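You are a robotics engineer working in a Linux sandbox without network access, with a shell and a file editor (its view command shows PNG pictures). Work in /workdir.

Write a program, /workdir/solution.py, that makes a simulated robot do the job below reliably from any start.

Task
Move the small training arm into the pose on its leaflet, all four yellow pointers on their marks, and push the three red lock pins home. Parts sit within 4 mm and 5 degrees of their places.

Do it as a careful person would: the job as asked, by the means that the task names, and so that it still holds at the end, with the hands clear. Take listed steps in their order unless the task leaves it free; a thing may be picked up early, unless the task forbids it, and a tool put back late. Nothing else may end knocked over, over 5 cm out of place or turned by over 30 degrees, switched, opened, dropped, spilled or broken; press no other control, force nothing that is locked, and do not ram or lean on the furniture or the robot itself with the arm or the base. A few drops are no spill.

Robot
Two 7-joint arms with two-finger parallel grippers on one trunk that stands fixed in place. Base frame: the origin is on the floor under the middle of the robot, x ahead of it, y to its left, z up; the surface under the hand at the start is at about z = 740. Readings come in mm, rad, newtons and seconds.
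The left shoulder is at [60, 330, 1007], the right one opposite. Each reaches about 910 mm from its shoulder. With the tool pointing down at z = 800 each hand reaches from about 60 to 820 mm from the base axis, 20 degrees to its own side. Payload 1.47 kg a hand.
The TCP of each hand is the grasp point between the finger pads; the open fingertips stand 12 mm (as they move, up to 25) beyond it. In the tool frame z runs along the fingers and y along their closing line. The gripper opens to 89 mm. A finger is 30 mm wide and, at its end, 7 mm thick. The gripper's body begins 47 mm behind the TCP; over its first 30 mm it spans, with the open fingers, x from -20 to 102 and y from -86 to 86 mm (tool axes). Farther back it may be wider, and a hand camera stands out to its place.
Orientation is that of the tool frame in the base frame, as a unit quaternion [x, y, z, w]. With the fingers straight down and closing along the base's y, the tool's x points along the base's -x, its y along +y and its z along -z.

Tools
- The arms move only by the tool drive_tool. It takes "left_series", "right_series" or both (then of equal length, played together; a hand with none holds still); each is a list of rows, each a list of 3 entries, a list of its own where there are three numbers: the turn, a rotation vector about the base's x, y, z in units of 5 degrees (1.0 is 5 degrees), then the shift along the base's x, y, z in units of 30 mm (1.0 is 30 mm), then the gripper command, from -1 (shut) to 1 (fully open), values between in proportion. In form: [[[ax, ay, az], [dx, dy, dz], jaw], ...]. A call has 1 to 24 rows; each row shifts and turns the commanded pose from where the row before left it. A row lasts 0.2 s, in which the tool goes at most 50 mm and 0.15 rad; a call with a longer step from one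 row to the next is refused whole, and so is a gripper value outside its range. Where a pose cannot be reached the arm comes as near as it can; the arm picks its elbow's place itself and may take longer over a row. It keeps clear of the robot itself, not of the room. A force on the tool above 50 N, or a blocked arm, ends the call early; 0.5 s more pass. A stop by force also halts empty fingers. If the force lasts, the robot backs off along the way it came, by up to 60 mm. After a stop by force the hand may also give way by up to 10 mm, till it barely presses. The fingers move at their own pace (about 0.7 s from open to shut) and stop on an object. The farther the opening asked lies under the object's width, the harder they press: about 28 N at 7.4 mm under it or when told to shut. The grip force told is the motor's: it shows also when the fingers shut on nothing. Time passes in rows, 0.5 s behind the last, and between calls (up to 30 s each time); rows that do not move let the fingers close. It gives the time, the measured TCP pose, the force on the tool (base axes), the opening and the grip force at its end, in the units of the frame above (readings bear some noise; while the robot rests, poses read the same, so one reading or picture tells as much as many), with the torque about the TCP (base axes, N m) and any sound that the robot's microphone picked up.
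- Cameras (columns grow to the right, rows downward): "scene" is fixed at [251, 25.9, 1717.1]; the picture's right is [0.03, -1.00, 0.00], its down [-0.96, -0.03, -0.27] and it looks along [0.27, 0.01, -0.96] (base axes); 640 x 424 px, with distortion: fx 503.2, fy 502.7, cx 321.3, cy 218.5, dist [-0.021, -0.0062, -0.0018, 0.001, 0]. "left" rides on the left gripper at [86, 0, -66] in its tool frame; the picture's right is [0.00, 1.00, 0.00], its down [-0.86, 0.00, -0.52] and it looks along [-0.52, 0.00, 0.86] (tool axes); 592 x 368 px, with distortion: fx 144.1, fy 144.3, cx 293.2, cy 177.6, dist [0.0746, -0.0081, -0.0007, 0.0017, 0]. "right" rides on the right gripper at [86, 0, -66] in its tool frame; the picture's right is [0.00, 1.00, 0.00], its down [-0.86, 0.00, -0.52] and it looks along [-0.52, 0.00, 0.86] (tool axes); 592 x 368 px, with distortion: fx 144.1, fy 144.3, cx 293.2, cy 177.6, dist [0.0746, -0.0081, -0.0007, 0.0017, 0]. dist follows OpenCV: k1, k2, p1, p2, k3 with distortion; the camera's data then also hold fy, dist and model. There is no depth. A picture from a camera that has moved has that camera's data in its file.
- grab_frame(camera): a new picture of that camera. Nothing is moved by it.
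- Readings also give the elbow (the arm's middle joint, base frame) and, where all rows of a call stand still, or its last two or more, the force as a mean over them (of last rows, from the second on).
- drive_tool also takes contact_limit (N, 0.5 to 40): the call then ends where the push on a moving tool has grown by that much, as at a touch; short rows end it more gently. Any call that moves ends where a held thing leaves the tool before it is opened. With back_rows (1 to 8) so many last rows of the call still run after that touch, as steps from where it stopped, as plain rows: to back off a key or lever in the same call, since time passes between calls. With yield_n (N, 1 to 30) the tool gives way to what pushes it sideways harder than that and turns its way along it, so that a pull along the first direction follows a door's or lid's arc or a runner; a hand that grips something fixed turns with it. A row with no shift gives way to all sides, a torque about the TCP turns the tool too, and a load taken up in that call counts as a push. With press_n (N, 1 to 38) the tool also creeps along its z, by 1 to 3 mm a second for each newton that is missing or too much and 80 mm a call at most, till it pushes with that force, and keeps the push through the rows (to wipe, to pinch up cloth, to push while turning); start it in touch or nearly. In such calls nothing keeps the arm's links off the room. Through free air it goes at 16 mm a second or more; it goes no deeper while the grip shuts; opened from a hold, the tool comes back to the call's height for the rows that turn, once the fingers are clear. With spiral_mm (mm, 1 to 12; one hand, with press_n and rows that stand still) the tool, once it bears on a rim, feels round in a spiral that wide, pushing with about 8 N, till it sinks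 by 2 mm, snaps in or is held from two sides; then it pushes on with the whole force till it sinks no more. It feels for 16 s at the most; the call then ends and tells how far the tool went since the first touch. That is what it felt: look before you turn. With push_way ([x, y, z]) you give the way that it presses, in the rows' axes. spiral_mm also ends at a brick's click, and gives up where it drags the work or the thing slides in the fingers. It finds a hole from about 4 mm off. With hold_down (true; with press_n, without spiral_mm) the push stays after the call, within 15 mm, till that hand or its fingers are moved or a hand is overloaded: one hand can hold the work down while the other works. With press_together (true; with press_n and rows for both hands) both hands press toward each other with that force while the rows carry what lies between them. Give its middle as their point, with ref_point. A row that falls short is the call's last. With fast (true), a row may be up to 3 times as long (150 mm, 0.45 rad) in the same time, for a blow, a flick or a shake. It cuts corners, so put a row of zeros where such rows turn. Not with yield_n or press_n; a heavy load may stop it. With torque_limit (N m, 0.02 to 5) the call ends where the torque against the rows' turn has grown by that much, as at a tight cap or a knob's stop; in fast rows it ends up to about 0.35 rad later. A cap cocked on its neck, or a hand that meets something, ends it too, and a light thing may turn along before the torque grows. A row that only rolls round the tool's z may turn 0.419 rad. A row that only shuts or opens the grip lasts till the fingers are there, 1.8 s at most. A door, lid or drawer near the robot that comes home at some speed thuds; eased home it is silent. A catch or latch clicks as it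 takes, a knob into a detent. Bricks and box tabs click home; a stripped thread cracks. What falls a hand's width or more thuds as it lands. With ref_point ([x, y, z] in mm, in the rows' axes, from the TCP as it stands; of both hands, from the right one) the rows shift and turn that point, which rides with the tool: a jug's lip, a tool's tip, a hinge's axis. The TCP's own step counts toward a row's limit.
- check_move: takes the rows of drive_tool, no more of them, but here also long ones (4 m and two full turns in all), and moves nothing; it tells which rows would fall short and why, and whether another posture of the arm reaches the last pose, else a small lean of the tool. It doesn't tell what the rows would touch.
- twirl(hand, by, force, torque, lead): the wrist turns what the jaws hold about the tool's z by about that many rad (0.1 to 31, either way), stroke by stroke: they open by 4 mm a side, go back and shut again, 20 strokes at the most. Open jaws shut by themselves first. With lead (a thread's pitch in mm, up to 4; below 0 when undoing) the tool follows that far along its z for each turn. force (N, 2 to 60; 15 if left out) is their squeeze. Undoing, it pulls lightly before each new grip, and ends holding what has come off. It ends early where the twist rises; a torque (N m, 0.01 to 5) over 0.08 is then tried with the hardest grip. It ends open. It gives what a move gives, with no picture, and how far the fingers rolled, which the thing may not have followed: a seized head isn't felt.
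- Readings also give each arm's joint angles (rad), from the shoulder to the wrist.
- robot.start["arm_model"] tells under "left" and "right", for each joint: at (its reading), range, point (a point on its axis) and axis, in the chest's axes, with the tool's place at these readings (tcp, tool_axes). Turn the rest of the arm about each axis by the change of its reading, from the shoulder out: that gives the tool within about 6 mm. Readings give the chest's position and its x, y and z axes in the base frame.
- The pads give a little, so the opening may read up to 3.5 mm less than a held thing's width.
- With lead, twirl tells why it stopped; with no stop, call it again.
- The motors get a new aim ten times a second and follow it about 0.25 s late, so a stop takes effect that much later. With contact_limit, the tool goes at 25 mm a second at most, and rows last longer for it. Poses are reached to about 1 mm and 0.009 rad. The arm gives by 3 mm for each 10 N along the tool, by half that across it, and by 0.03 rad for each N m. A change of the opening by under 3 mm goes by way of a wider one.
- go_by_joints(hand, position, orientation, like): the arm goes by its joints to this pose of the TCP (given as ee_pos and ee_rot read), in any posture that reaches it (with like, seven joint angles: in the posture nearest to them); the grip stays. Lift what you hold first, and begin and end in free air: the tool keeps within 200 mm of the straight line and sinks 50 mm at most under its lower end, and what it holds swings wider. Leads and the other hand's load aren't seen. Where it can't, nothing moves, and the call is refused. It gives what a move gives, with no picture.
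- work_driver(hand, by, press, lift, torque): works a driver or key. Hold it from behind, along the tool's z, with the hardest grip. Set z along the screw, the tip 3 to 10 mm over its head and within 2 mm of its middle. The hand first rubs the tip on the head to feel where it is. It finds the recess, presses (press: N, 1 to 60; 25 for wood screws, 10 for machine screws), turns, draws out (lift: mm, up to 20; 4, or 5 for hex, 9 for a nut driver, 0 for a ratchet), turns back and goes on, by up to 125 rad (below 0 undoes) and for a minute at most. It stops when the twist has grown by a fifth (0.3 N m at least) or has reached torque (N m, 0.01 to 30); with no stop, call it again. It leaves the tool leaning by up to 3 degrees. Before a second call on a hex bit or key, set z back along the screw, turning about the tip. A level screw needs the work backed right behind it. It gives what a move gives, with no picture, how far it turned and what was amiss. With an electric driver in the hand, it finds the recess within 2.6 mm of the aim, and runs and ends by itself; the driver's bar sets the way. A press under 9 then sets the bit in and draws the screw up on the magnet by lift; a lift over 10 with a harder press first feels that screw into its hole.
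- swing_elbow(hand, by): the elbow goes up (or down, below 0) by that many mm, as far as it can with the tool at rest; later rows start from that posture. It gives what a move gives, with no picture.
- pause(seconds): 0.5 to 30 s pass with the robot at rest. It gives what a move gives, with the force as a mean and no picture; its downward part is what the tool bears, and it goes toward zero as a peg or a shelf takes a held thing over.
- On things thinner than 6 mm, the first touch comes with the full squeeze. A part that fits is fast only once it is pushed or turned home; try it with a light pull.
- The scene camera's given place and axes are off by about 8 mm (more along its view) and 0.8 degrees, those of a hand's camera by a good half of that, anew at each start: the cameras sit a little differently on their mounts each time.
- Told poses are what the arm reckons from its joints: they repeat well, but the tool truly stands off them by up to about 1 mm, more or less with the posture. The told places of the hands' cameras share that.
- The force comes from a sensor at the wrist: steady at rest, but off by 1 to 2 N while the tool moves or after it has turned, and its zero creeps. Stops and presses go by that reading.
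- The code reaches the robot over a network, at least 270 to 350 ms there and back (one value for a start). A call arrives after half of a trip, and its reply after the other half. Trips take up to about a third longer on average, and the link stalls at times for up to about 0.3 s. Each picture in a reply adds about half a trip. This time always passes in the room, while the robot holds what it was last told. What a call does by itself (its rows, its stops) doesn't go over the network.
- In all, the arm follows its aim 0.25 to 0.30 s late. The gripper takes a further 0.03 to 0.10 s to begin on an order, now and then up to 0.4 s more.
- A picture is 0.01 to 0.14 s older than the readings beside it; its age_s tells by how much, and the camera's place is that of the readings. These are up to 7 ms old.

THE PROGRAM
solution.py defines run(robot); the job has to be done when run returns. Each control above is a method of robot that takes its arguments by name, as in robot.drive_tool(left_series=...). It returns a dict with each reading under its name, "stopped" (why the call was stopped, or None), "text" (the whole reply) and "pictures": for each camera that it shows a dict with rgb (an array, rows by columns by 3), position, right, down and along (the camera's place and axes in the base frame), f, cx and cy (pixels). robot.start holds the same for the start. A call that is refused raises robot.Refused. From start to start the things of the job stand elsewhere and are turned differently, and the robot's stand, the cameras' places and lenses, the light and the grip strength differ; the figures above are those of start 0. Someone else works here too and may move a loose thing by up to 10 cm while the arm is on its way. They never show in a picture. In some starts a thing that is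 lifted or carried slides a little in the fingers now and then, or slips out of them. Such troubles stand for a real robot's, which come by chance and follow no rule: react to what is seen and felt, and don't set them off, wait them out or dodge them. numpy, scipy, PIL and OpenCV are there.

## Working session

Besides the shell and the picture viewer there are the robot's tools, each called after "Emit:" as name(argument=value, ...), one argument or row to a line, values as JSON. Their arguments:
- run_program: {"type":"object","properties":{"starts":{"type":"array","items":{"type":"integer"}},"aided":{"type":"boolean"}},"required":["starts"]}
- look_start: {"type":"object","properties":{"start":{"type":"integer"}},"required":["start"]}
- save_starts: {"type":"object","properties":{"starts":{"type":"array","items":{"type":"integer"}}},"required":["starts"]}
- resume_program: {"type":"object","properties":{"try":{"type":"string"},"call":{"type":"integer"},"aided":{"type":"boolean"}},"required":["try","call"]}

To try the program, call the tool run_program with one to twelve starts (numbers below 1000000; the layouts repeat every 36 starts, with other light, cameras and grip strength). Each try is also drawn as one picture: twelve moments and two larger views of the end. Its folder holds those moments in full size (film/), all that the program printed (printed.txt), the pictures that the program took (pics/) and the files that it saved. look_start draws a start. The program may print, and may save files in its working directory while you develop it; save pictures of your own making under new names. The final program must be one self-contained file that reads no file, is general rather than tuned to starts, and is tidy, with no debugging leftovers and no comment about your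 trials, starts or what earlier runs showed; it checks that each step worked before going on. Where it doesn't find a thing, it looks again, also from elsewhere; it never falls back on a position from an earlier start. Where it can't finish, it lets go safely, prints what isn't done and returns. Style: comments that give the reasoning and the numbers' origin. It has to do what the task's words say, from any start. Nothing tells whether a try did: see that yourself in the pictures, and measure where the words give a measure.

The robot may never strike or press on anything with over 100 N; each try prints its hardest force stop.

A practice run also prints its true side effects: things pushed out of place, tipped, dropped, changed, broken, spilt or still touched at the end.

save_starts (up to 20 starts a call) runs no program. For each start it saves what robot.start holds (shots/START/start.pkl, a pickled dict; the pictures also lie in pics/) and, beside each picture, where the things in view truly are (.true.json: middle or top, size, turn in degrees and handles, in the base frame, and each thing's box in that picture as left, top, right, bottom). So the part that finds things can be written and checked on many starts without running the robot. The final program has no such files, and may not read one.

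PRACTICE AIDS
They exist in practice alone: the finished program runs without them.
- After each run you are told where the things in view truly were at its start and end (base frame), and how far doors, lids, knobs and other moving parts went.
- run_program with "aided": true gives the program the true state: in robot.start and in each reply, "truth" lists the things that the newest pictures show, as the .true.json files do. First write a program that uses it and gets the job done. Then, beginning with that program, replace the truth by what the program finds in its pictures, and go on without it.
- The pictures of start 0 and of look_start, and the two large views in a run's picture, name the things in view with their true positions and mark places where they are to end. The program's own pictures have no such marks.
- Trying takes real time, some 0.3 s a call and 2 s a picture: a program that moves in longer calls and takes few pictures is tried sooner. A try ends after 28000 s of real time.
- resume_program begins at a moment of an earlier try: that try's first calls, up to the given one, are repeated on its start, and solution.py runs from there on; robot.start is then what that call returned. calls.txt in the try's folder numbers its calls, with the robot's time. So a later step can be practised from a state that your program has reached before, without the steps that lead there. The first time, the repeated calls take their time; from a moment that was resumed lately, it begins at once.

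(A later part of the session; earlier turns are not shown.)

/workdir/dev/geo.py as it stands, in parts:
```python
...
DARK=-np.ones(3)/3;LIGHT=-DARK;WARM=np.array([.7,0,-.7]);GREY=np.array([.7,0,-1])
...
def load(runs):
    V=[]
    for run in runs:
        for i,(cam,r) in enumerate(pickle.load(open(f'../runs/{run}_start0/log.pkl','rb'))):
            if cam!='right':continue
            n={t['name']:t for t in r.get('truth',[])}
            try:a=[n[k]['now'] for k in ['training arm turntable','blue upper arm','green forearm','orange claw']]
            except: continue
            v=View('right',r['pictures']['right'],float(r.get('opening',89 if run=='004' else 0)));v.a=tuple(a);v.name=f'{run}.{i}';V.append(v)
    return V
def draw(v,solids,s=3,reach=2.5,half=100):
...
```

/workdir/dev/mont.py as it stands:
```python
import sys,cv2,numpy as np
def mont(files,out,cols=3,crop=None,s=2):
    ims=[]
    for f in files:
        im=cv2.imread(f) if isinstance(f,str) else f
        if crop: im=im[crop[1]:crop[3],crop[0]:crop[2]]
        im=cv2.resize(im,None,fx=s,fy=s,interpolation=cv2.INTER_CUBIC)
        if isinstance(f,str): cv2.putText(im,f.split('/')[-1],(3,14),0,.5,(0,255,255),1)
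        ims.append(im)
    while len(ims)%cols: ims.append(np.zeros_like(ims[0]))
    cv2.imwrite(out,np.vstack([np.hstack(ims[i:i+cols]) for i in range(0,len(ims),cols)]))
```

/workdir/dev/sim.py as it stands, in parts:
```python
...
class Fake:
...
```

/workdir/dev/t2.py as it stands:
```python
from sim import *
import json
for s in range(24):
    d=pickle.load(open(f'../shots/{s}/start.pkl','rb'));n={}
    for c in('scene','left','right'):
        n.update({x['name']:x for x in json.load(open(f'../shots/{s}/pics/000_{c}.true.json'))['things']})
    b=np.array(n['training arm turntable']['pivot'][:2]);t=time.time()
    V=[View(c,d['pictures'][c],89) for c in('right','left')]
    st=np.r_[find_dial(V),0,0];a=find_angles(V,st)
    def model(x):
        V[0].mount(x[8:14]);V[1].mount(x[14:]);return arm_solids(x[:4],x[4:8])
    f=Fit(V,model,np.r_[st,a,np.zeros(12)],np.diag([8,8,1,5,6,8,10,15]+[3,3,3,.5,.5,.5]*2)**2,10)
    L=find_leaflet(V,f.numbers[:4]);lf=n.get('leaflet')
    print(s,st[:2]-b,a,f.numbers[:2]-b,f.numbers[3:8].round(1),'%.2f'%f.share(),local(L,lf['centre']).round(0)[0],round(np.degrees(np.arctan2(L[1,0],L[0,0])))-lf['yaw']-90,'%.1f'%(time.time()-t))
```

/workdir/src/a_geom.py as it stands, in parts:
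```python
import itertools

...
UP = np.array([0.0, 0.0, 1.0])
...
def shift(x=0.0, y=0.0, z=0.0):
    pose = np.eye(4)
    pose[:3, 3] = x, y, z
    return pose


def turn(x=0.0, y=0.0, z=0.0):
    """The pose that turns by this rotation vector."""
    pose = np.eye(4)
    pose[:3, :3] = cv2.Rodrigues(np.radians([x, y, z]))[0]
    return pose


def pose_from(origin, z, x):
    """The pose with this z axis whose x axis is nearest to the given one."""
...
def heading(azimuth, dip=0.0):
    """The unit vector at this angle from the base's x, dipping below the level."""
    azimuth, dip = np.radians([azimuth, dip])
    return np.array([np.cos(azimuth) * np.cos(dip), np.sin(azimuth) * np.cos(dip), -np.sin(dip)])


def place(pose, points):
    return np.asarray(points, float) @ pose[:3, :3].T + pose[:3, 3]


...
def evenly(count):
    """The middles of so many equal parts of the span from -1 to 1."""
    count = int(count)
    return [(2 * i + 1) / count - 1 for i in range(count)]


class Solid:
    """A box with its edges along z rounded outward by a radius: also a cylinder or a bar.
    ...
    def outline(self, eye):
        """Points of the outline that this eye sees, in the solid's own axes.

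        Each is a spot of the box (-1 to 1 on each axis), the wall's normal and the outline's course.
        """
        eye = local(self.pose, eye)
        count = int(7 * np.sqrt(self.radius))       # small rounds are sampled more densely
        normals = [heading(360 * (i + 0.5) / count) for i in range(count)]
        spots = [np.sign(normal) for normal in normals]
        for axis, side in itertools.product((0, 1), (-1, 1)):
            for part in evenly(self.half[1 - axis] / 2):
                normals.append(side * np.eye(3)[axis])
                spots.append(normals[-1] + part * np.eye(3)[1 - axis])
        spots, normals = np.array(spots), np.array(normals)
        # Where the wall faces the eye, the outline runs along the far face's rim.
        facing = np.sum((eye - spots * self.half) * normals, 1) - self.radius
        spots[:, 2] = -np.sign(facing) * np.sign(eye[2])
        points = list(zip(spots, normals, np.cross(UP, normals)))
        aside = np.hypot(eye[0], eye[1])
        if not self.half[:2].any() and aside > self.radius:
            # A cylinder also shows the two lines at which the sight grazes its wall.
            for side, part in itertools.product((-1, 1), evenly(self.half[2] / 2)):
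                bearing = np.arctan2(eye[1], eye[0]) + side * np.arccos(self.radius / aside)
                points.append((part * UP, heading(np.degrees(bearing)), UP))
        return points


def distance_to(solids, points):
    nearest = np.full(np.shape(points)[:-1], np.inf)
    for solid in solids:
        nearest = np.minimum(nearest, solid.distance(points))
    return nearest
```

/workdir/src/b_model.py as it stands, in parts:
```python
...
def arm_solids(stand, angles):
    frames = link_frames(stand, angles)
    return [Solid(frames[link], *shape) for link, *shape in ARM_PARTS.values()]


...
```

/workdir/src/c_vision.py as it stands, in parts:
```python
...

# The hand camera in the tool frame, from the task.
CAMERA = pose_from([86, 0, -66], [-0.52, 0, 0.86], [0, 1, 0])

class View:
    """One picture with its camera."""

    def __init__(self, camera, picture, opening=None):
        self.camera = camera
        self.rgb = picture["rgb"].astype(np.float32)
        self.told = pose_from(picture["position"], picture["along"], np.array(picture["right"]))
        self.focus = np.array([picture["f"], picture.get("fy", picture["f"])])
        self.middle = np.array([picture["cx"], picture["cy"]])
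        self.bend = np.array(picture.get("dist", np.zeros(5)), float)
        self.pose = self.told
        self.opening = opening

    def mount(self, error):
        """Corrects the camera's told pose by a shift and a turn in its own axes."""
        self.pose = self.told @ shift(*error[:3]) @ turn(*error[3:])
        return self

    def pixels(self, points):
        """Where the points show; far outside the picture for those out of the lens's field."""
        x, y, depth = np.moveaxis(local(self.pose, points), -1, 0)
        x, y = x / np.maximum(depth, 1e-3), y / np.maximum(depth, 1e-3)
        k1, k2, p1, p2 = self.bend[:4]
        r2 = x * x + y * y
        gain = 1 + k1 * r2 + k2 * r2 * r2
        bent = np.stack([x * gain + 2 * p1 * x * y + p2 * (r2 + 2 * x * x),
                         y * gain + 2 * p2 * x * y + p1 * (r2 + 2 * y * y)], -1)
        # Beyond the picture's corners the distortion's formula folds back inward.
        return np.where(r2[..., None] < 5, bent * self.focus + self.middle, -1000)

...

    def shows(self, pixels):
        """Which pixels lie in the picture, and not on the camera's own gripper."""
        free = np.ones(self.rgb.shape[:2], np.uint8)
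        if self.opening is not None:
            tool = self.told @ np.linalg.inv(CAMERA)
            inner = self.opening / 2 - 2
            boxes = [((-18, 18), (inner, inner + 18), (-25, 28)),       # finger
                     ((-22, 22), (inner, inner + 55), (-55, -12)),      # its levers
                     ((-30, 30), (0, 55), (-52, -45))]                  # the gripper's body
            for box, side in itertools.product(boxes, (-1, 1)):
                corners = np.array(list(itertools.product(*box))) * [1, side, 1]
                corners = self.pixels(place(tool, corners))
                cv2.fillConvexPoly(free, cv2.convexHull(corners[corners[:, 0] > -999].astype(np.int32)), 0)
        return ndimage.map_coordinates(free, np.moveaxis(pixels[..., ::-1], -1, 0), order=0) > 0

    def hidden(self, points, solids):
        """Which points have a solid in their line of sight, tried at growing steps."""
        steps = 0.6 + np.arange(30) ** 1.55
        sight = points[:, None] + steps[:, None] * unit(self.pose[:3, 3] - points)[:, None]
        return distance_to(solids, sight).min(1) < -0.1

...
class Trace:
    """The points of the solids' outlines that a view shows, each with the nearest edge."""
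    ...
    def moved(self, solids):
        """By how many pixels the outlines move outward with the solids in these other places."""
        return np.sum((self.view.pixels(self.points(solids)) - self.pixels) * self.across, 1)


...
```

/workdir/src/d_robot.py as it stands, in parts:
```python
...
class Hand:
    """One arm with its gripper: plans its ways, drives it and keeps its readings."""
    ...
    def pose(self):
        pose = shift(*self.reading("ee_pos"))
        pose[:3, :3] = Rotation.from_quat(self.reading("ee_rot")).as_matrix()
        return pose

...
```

```bash
cd /workdir/dev; export OMP_NUM_THREADS=1; sed -i "s/lf=n.get('leaflet')/lf=n.get('leaflet',dict(centre=[b[0]+218,b[1]+200,873],yaw=-190))/" t2.py; python t2.py
```

```text
0 [-9.  5.] [  48.   50. -101.   68.] [-7.63 -0.6 ] [  0.7  40.   42.9 -96.4  47.5] 0.56 83.0 92 1.5
1 [-11.  -3.] [ 44.  46. -93. -44.] [-10.5   -1.17] [  2.4  42.   45.9 -89.5 -62.7] 0.36 82.0 104 1.5
2 [-3.  1.] [ 40.  42. -97.  68.] [-2.48 -4.74] [ -0.   39.9  43.6 -96.4  46.9] 0.71 82.0 100 1.4
3 [-3.  7.] [ 40.  38. -97.  64.] [0.19 3.39] [  0.8  39.3  42.7 -95.7  46.1] 0.79 96.0 102 1.6
4 [-17.  17.] [  48.   50. -105.   72.] [-10.07   9.5 ] [  2.4  43.3  44.  -92.9  59.1] 0.34 98.0 98 1.4
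5 [ -9. -13.] [ 40.  42. -89.  48.] [-8.62 -8.33] [  0.7  40.2  43.4 -96.   48.6] 0.48 152.0 108 1.5
6 [  1. -11.] [ 48.  46. -73.  28.] [  7.92 -10.66] [ -1.7  41.1  41.7 -95.5  45. ] 0.73 89.0 90 1.4
7 [ -5. -11.] [ 32.  38. -97.  32.] [-0.85 -5.81] [  0.1  39.7  42.6 -95.2  45.3] 0.71 123.0 112 1.5
8 [-31.  73.] [-60. 118.  19. -36.] [-35.32  69.68] [ -4.1 -57.  117.   16.7 -46.8] 0.20 86.0 104 1.4
9 [-3.  1.] [  40.   46. -105.   56.] [ 3.5 -1.8] [  0.   39.8  42.8 -96.1  46.8] 0.73 80.0 94 1.2
10 [-11.  -9.] [ 44.  46. -81.  32.] [-0.9  -7.21] [ -1.5  41.1  43.  -95.3  43.3] 0.61 133.0 106 1.2
11 [-9. -5.] [ 44.  42. -89.  72.] [-1.43 -2.35] [ -0.5  40.4  41.9 -96.3  50. ] 0.61 143.0 112 1.5
12 [ 1. -5.] [ 32.  30. -85.  44.] [-1.17 -1.18] [  0.4  39.2  42.5 -95.7  45.4] 0.81 94.0 0.0 1.4
13 [-15.  -5.] [ 44.  46. -97.  68.] [-6.22 -3.24] [  0.3  39.6  43.  -96.6  47.1] 0.71 95.0 3.0 1.5
14 [-11.  -1.] [ 44.  38. -97.  80.] [-4.71 -0.93] [  0.1  44.8  34.8 -92.5  84.5] 0.37 92.0 92 1.4
15 [-39.  -9.] [ 56.  54. -57.  36.] [-35.22 -10.4 ] [  0.5  55.4  50.1 -55.4  45.4] 0.19 151.0 98 1.4
16 [-17.  -1.] [ 44.  46. -89.  52.] [-6.15 -0.02] [ -0.2  40.1  42.9 -96.3  45.9] 0.70 78.0 104 1.5
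17 [-17.  -9.] [ 56.  50. -65.  44.] [-16.6  -10.54] [ -0.7  55.9  49.3 -63.7  39.3] 0.19 68.0 96 1.5
18 [-9. -9.] [ 44.  46. -93.  64.] [ -5.37 -11.09] [ -0.4  39.9  42.9 -96.3  47.2] 0.55 65.0 100 1.5
19 [ -9. -11.] [ 48.  50. -97.  80.] [ 0.05 -6.73] [  1.   50.8  45.9 -94.3  85.3] 0.30 -29.0 88 1.5
20 [-17.   1.] [ 48.  50. -93.  80.] [-6.63 -1.25] [  1.7  49.   45.9 -89.3  78. ] 0.31 118.0 94 1.6
21 [-15.  -9.] [ 48.  54. -97.  68.] [-6.81 -7.29] [  1.   48.2  51.6 -89.8  49.7] 0.33 118.0 112 1.6
22 [3. 9.] [ -60.   38. -105.  -80.] [5.98 3.05] [   2.2  -53.7   39.9 -106.2  -80. ] 0.21 120.0 108 1.6
23 [-13.   1.] [ 52.  46. -61. -72.] [-5.97  2.15] [ -1.2  52.9  48.3 -67.2 -71.9] 0.25 154.0 112 1.5
```

```bash
cd /workdir/dev; export OMP_NUM_THREADS=1; cat > t3.py <<'E'
from geo import *
import json
ims=[]
for s in (8,15,17,22):
    d=pickle.load(open(f'../shots/{s}/start.pkl','rb'));n={}
    n.update({x['name']:x for x in json.load(open(f'../shots/{s}/pics/000_scene.true.json'))['things']})
    b=np.array(n['training arm turntable']['pivot'][:2])
    for c in('left','right'):
        v=View(c,d['pictures'][c],89);t=Trace(v,arm_solids([*b,0,0],[40,43,-96,45]),[],3)
        im=v.rgb[...,::-1].astype(np.uint8).copy();m=v.shows(np.stack(np.meshgrid(np.arange(592.),np.arange(368.)),-1));im[~m,1]+=40
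        im=cv2.resize(im,None,fx=2,fy=2,interpolation=cv2.INTER_CUBIC)
        for p in t.pixels: im[int(p[1]*2+1),int(p[0]*2+1)]=(255,0,255)
        ims.append(im[240:700,130:1060])
    print(s,d['left_ee_pos'],d['right_ee_pos'])
mont(ims,'/tmp/a.png',2,None,1)
E
python t3.py
```

```text
8 [355.9, 599.4, 1065.1] [435.2, -156.4, 1050.4]
15 [283.1, 662.7, 1008.8] [384.0, -78.2, 1075.2]
17 [401.0, 285.3, 1071.4] [379.9, -97.1, 1071.5]
22 [290.2, 657.5, 1014.1] [386.8, -58.9, 1099.7]
```

View /tmp/a.png

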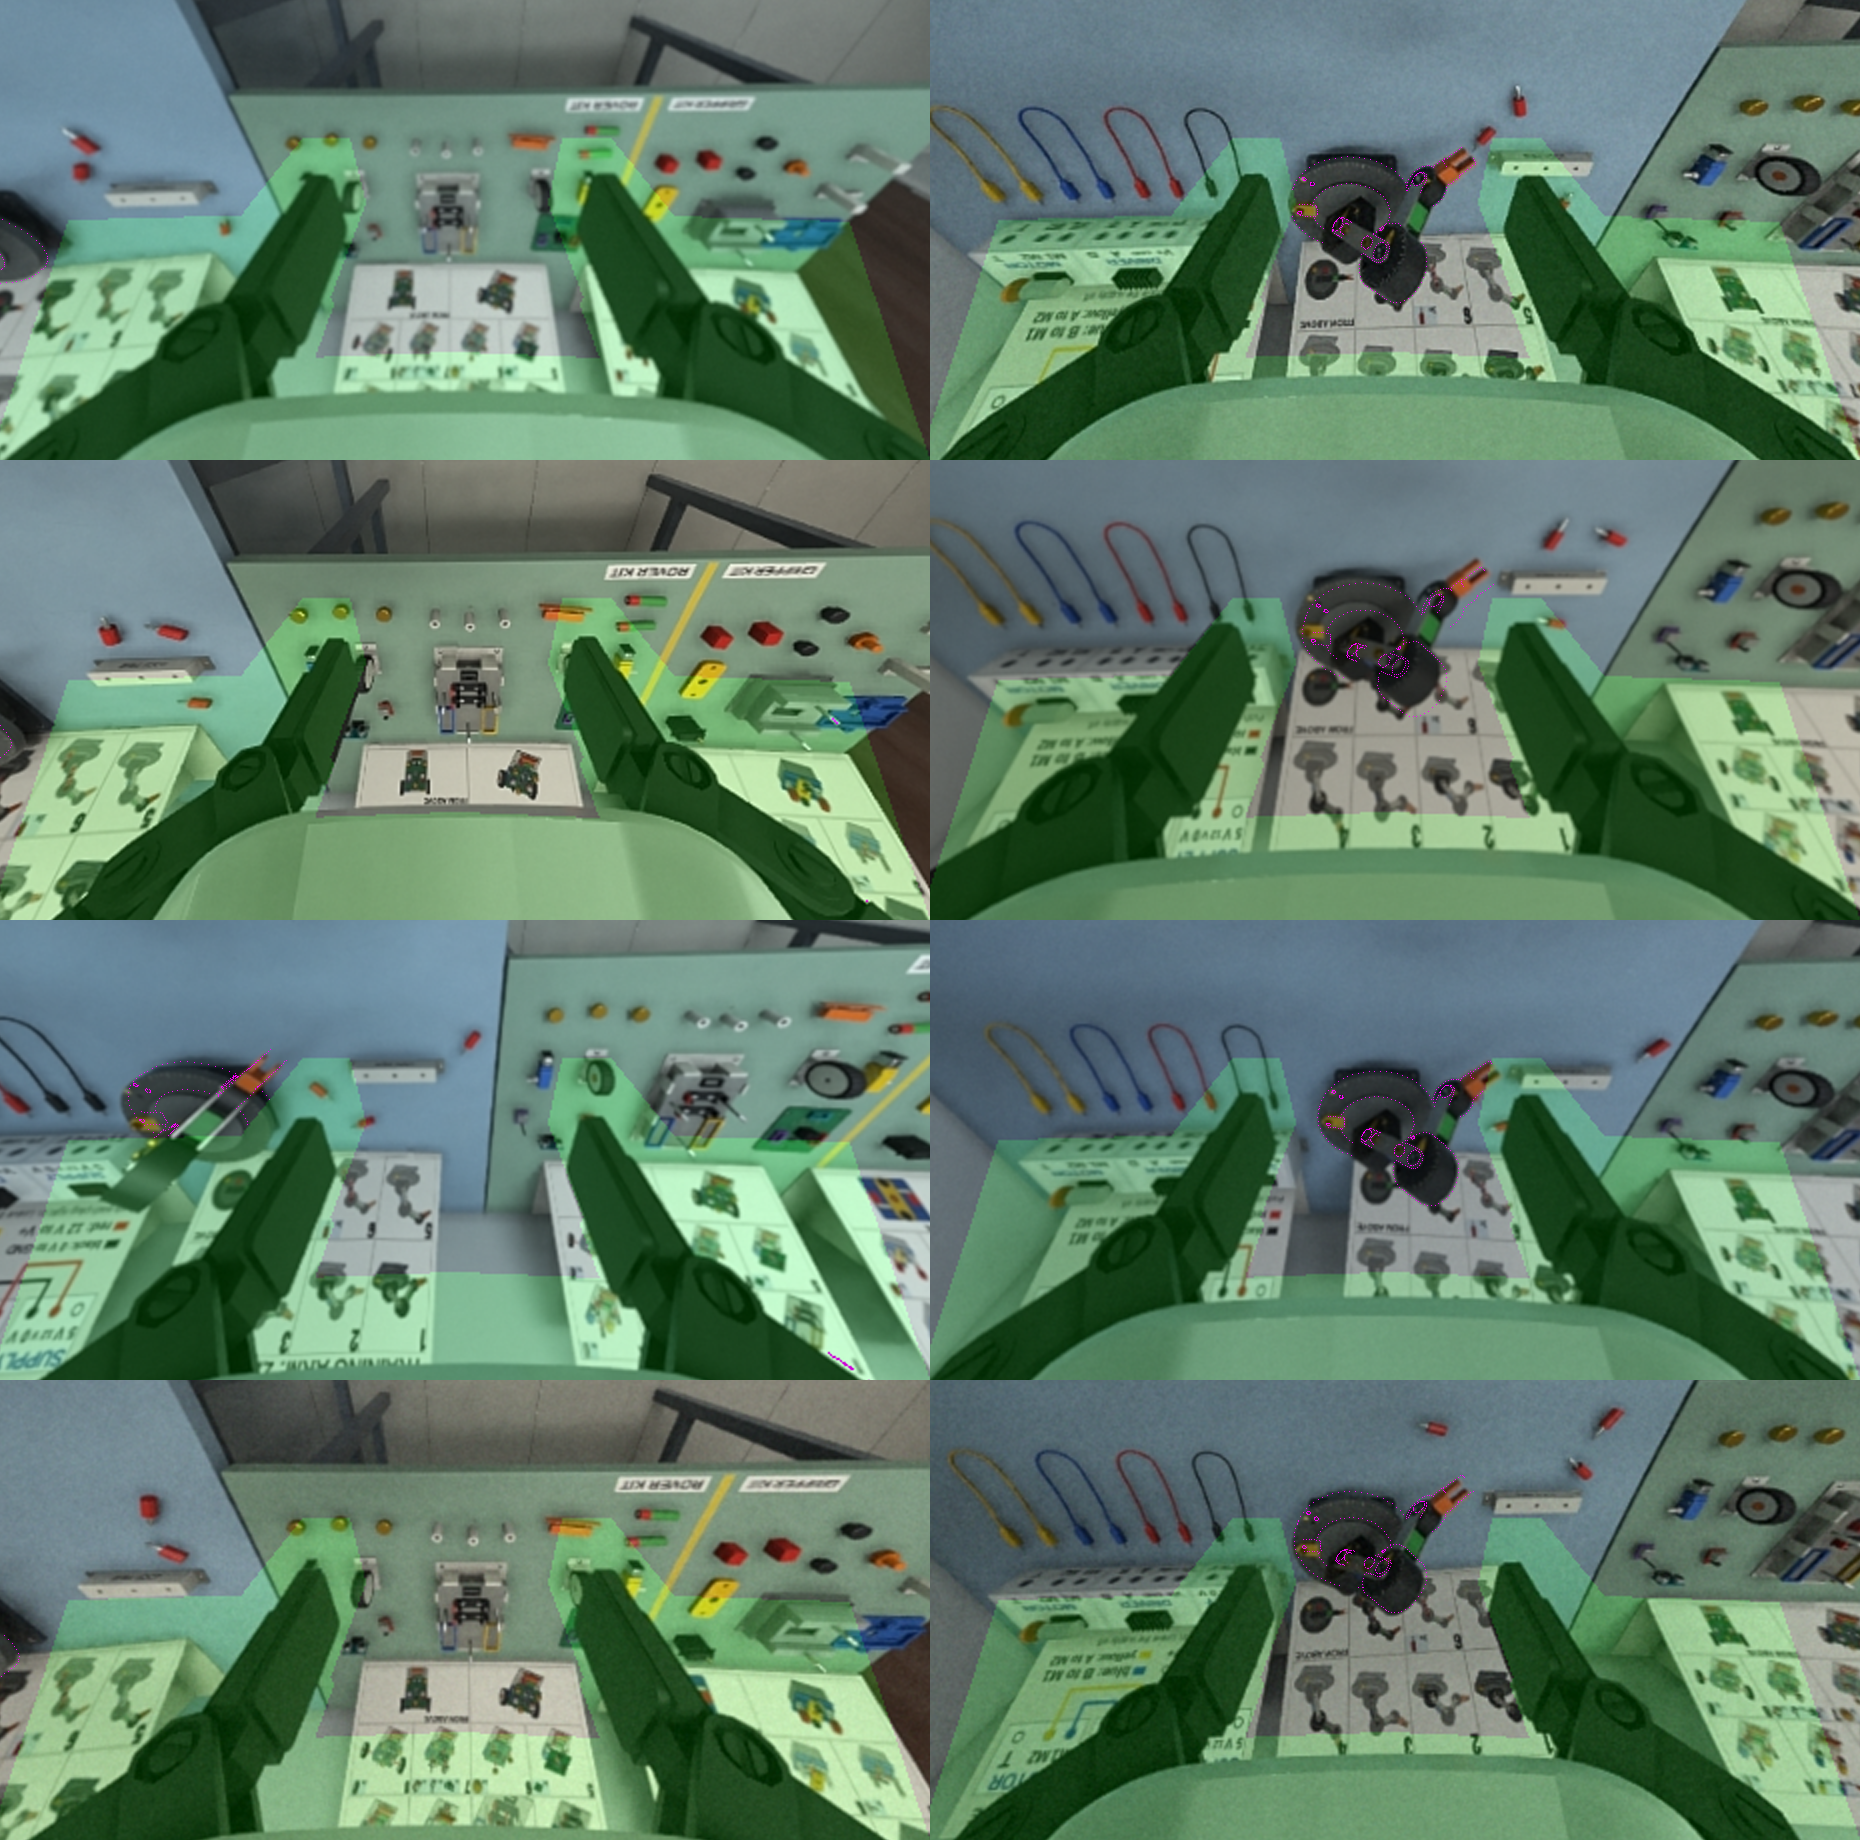

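```bash
cd /workdir/dev; export OMP_NUM_THREADS=1; cat > t4.py <<'E'
from geo import *
x=np.load('geo.npy')
def fing(tool,o,g):
    S=[]
    for s in(-1,1):
        f=tool@shift(0,s*(o/2+g[0]),g[1])
        S+=[Solid(f@turn(x=90),(-g[2],g[2]),(-20,0),(0,-s*g[3]),0,DARK),Solid(f@turn(x=90),(-g[4],g[4]),(-45,-g[5]),(-s*1,-s*g[6]),0,DARK),Solid(f,(-20,20),(-s*2,s*30),(-80,-38))]
    return S
ims=[]
for V in ([v for v in load(['009','004']) if v.opening>80],[v for v in load(['010']) if 30<v.opening<40]):
    g0=np.array([0,12.6 if V[0].opening>80 else 25,15,7,15,15,13.]);g=g0.copy()
    for v in V: v.mount(x[:6]);v.tool=v.told@np.linalg.inv(CAMERA)
    for reach in (3,2,2,1.5):
        H=np.eye(7)/4;gg=H@(g0-g)
        for v in V:
            t=Trace(v,fing(v.tool,v.opening,g),[],reach) if setattr(v,'shows',lambda p:np.ones(len(p),bool)) is None else 0
            J=np.array([t.moved(fing(v.tool,v.opening,g+d)) for d in np.eye(7)*.01]).T/.01
            w=t.trust/(1+(t.offset/(.4*t.reach))**2)**1.5
            H+=(J.T*w)@J;gg+=(J.T*w)@t.offset
        g+=np.linalg.solve(H,gg)
    print(V[0].opening,g,np.sqrt(np.diag(np.linalg.inv(H))))
    v=V[0];v.rgb=255*(np.max([u.rgb for u in V],0)/255)**.6
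    ims.append(draw(v,fing(v.tool,v.opening,g),4,2,170)[450:1150])
mont(ims,'/tmp/a.png',1,None,1)
L=pickle.load(open('../runs/010_start0/log.pkl','rb'))
for c,r in L[:3]: print(np.linalg.inv(r['pose'])@View(c,r['pictures'][c]).told*100)
E
python t4.py
```

```text
88.4 [-0.39 10.46 14.06  8.39 16.3  12.77 12.28] [0.21 0.37 0.49 0.57 0.49 0.5  0.65]
36.4 [-0.42 21.88 13.24  8.16 16.76 12.25 10.66] [0.18 0.96 1.03 0.56 0.96 1.48 0.54]
[[    0.49   -85.65   -51.61  8684.74]
 [  100.       0.34     0.38    -1.12]
 [   -0.15   -51.61    85.65 -6614.2 ]
 [    0.       0.       0.     100.  ]]
[[    0.07   -85.64   -51.64  8709.56]
 [  100.      -0.       0.14   -25.14]
 [   -0.12   -51.64    85.64 -6630.8 ]
 [    0.       0.       0.     100.  ]]
[[    0.08   -85.62   -51.66  8611.13]
 [  100.       0.01     0.15   -51.13]
 [   -0.13   -51.66    85.62 -6656.05]
 [    0.       0.       0.     100.  ]]
```

View /tmp/a.png

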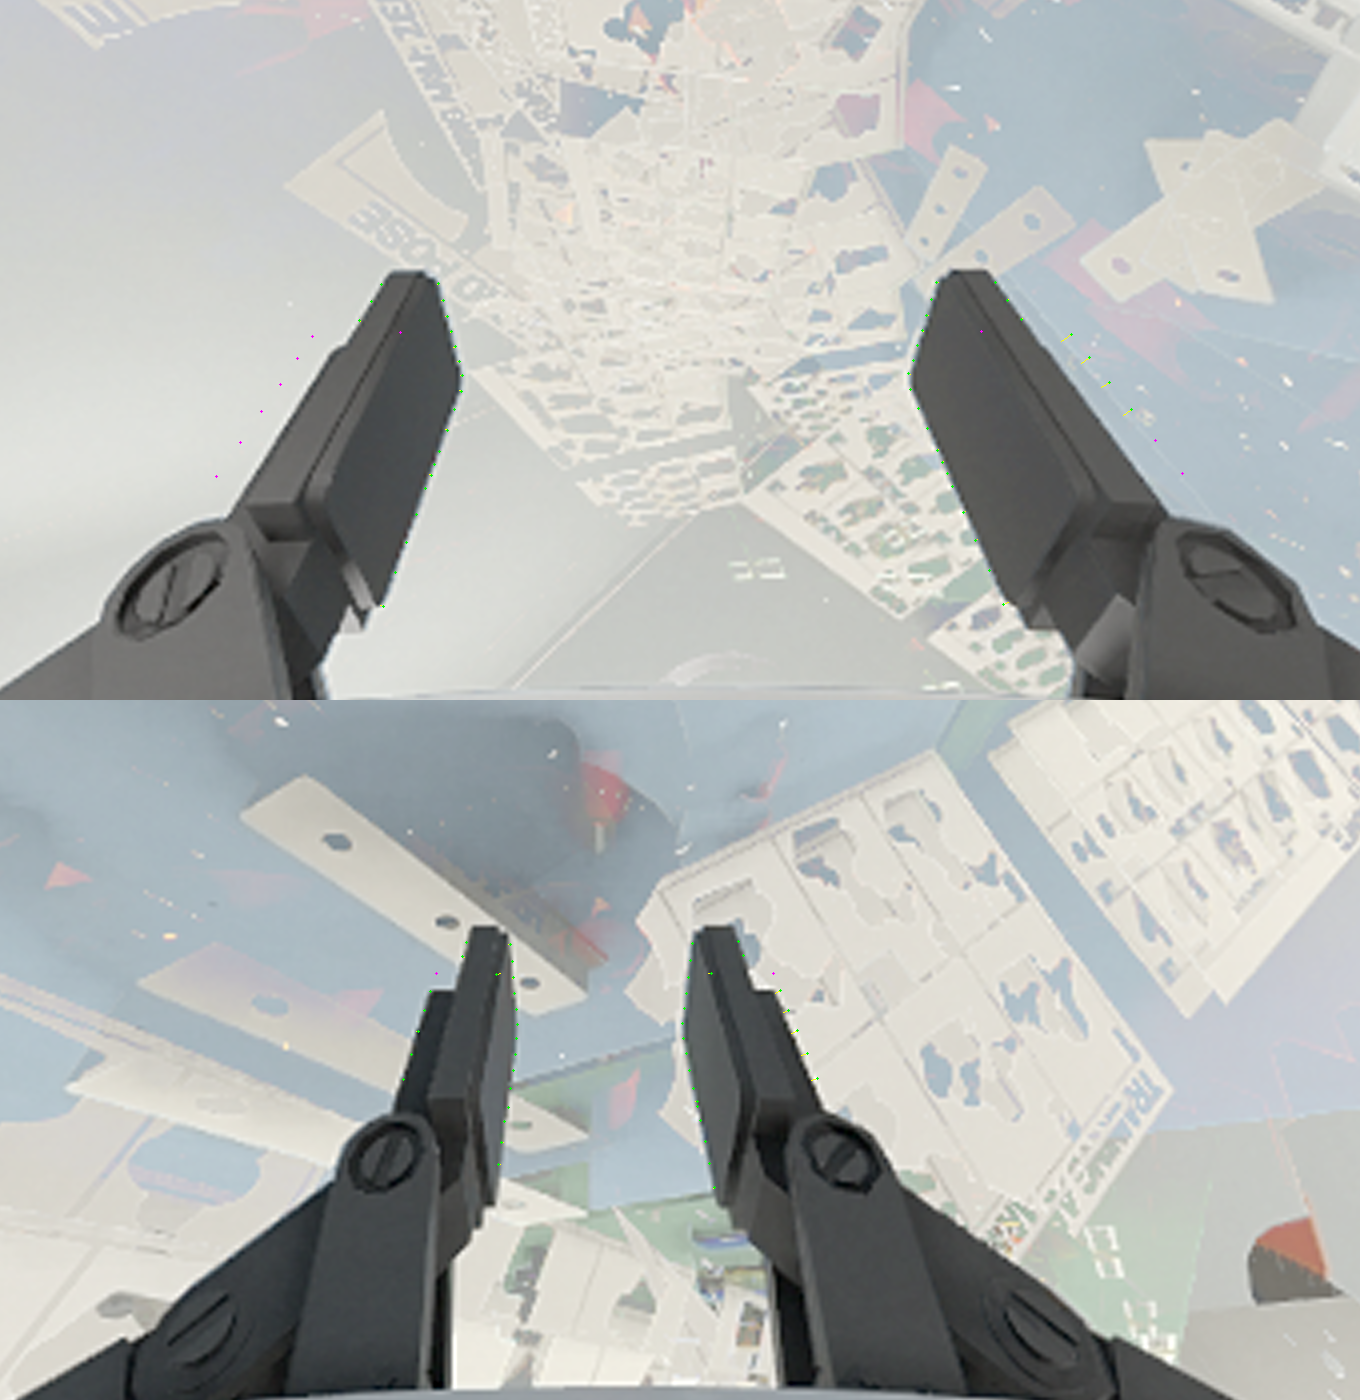

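```bash
cd /workdir; export OMP_NUM_THREADS=1; python - <<'E'
s=open('src/a_geom.py').read()
a=s.index('        aside = np.hypot(eye[0]');b=s.index('def distance_to')
s=s[:a]+'''        # It passes from one rim to the other where the sight grazes a corner of the wall.
        for *signs, side in itertools.product((-1, 1), repeat=3):
            x, y = eye[:2] - signs * self.half[:2]
            spread = np.arccos(min(1, self.radius / np.hypot(x, y)))
            normal = heading(np.degrees(np.arctan2(y, x) + side * spread))
            if (normal[:2] * signs > 0).all():
                points += [([*signs, part], normal, UP) for part in evenly(self.half[2] / 2)]
        return points

    def hull(self):
        """Points that span the solid."""
        normals = np.array([heading(azimuth) for azimuth in range(15, 360, 30)])
        rim = np.sign(normals) * self.half + self.radius * normals
        return place(self.pose, np.vstack([rim - UP * self.half, rim + UP * self.half]))


'''+s[b:]
open('src/a_geom.py','w').write(s)
s=open('src/c_vision.py').read()
a=s.index('    def shows(');b=s.index('    def hidden')
s=s[:a]+'''    def silhouette(self, solids):
        """The pixels that these solids cover."""
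        covered = np.zeros(self.rgb.shape[:2], np.uint8)
        for solid in solids:
            corners = self.pixels(solid.hull())
            corners = np.int32(16 * corners[corners[:, 0] > OUT_OF_SIGHT])
            if len(corners):
                cv2.fillConvexPoly(covered, cv2.convexHull(corners), 1, shift=4)
        return covered > 0

    @functools.cached_property
    def free(self):
        """The pixels that are well clear of the camera's own gripper."""
        return ~ndimage.binary_dilation(self.silhouette(self.gripper), iterations=4)

    def shows(self, pixels):
        return ndimage.map_coordinates(self.free, np.moveaxis(pixels[..., ::-1], -1, 0), order=0)

'''+s[b:]
s=s.replace("        self.opening = opening\n","""        self.tool = self.told @ np.linalg.inv(CAMERA)
        self.gripper = [] if opening is None else gripper_solids(self.tool, opening)
""").replace("self.middle, -1000)","self.middle, OUT_OF_SIGHT)")
a=s.index('# The hand camera in');b=s.index('class View')
s=s[:a]+'''# The hand camera in the tool frame, as the readings give it.
CAMERA = pose_from([86.4, 0, -66.2], [-0.516, 0, 0.856], [0, 1, 0])
OUT_OF_SIGHT = -1000.0


def fingertip(opening):
    """How far the fingertips stand beyond the TCP: they swing back as they open. Felt on the table."""
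    return np.interp(opening, [30, 55, 89], [25.0, 22.0, 12.0])


def gripper_solids(tool, opening):
    """What a hand camera sees of its gripper: pads, their ribs, knuckles, levers and the body."""
    solids = [Solid(tool, (-26, 26), (-50, 50), (-62, -47))]
    for side in (0, 180):
        finger = tool @ turn(z=side) @ shift(0, opening / 2, fingertip(opening))
        solids += [Solid(finger, (-14, 14), (-0.4, 8), (-44, -0.5), look=DARK),
                   Solid(finger, (-10, 10), (5, 15), (-44, -14)),
                   Solid(finger, (-17, 17), (-0.5, 22), (-65, -42)),
                   Solid(finger, (-10, 10), (20, 50), (-70, -58))]
    return solids


'''+s[b:]
open('src/c_vision.py','w').write(s)
s=open('src/a_geom.py').read().replace("import itertools","import functools\nimport itertools");open('src/a_geom.py','w').write(s)
s=open('dev/geo.py').read().replace(";v.a=tuple(a)",";v.opening=float(r.get('opening',88.7 if run=='004' else 0));v.a=tuple(a)");open('dev/geo.py','w').write(s)
E
cd dev; cat > t4.py <<'E'
from geo import *
x=np.load('geo.npy')
def fing(tool,o,g):
    S=gripper_solids(tool,o)
    for i,side in ((1,0),(5,180)):
        S[i]=Solid(tool@turn(z=side)@shift(0,o/2,fingertip(o)),(g[0],g[1]) if side==0 else(-g[1],-g[0]),(g[2],g[3]),(-44,g[4]),0,DARK)
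    return S
ims=[]
for V in ([v for v in load(['009']) if v.opening>80],[v for v in load(['010']) if 30<v.opening<40]):
    g0=np.array([-14,14,-.4,8,-.5]);g=g0.copy()
    for v in V: v.mount(x[:6]);m=v.free;v.free=np.ones_like(m)
    for reach in (3,2,2,1.5):
        H=np.eye(5)/4;gg=H@(g0-g)
        for v in V:
            t=Trace(v,fing(v.tool,v.opening,g),[],reach)
            J=np.array([t.moved(fing(v.tool,v.opening,g+d)) for d in np.eye(5)*.01]).T/.01
            w=t.trust/(1+(t.offset/(.4*t.reach))**2)**1.5
            H+=(J.T*w)@J;gg+=(J.T*w)@t.offset
        g+=np.linalg.solve(H,gg)
    print(V[0].opening,g,np.sqrt(np.diag(np.linalg.inv(H))))
    v=V[0];v.rgb=255*(np.max([u.rgb for u in V],0)/255)**.6;v.rgb[~m,0]*=.7
    ims.append(draw(v,fing(v.tool,v.opening,g),3,2,180)[400:1050])
mont(ims,'/tmp/a.png',1,None,1)
C=[]
for s in range(24):
    r=Fake(s)
    for c in('left','right'): C.append(np.linalg.inv(Hand(r,c,r.start).pose())@View(c,r.start['pictures'][c]).told)
print(np.mean(C,0).round(4).tolist(),np.std(C,0))
E
python t4.py
```

```text
88.4 [-14.53  14.77   0.09   8.54  -0.84] [0.8  0.57 0.35 0.44 0.61]
36.4 [-13.91  15.12  -0.05   7.29  -1.32] [1.1  0.8  0.21 0.32 0.96]
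[[-0.0003, -0.8561, -0.5169, 86.4984], [1.0, -0.0003, -0.0002, 0.0113], [0.0, -0.5169, 0.8561, -65.8529], [0.0, 0.0, 0.0, 1.0]] [[0.   0.   0.   0.86]
 [0.   0.   0.   0.76]
 [0.   0.   0.   0.65]
 [0.   0.   0.   0.  ]]
```

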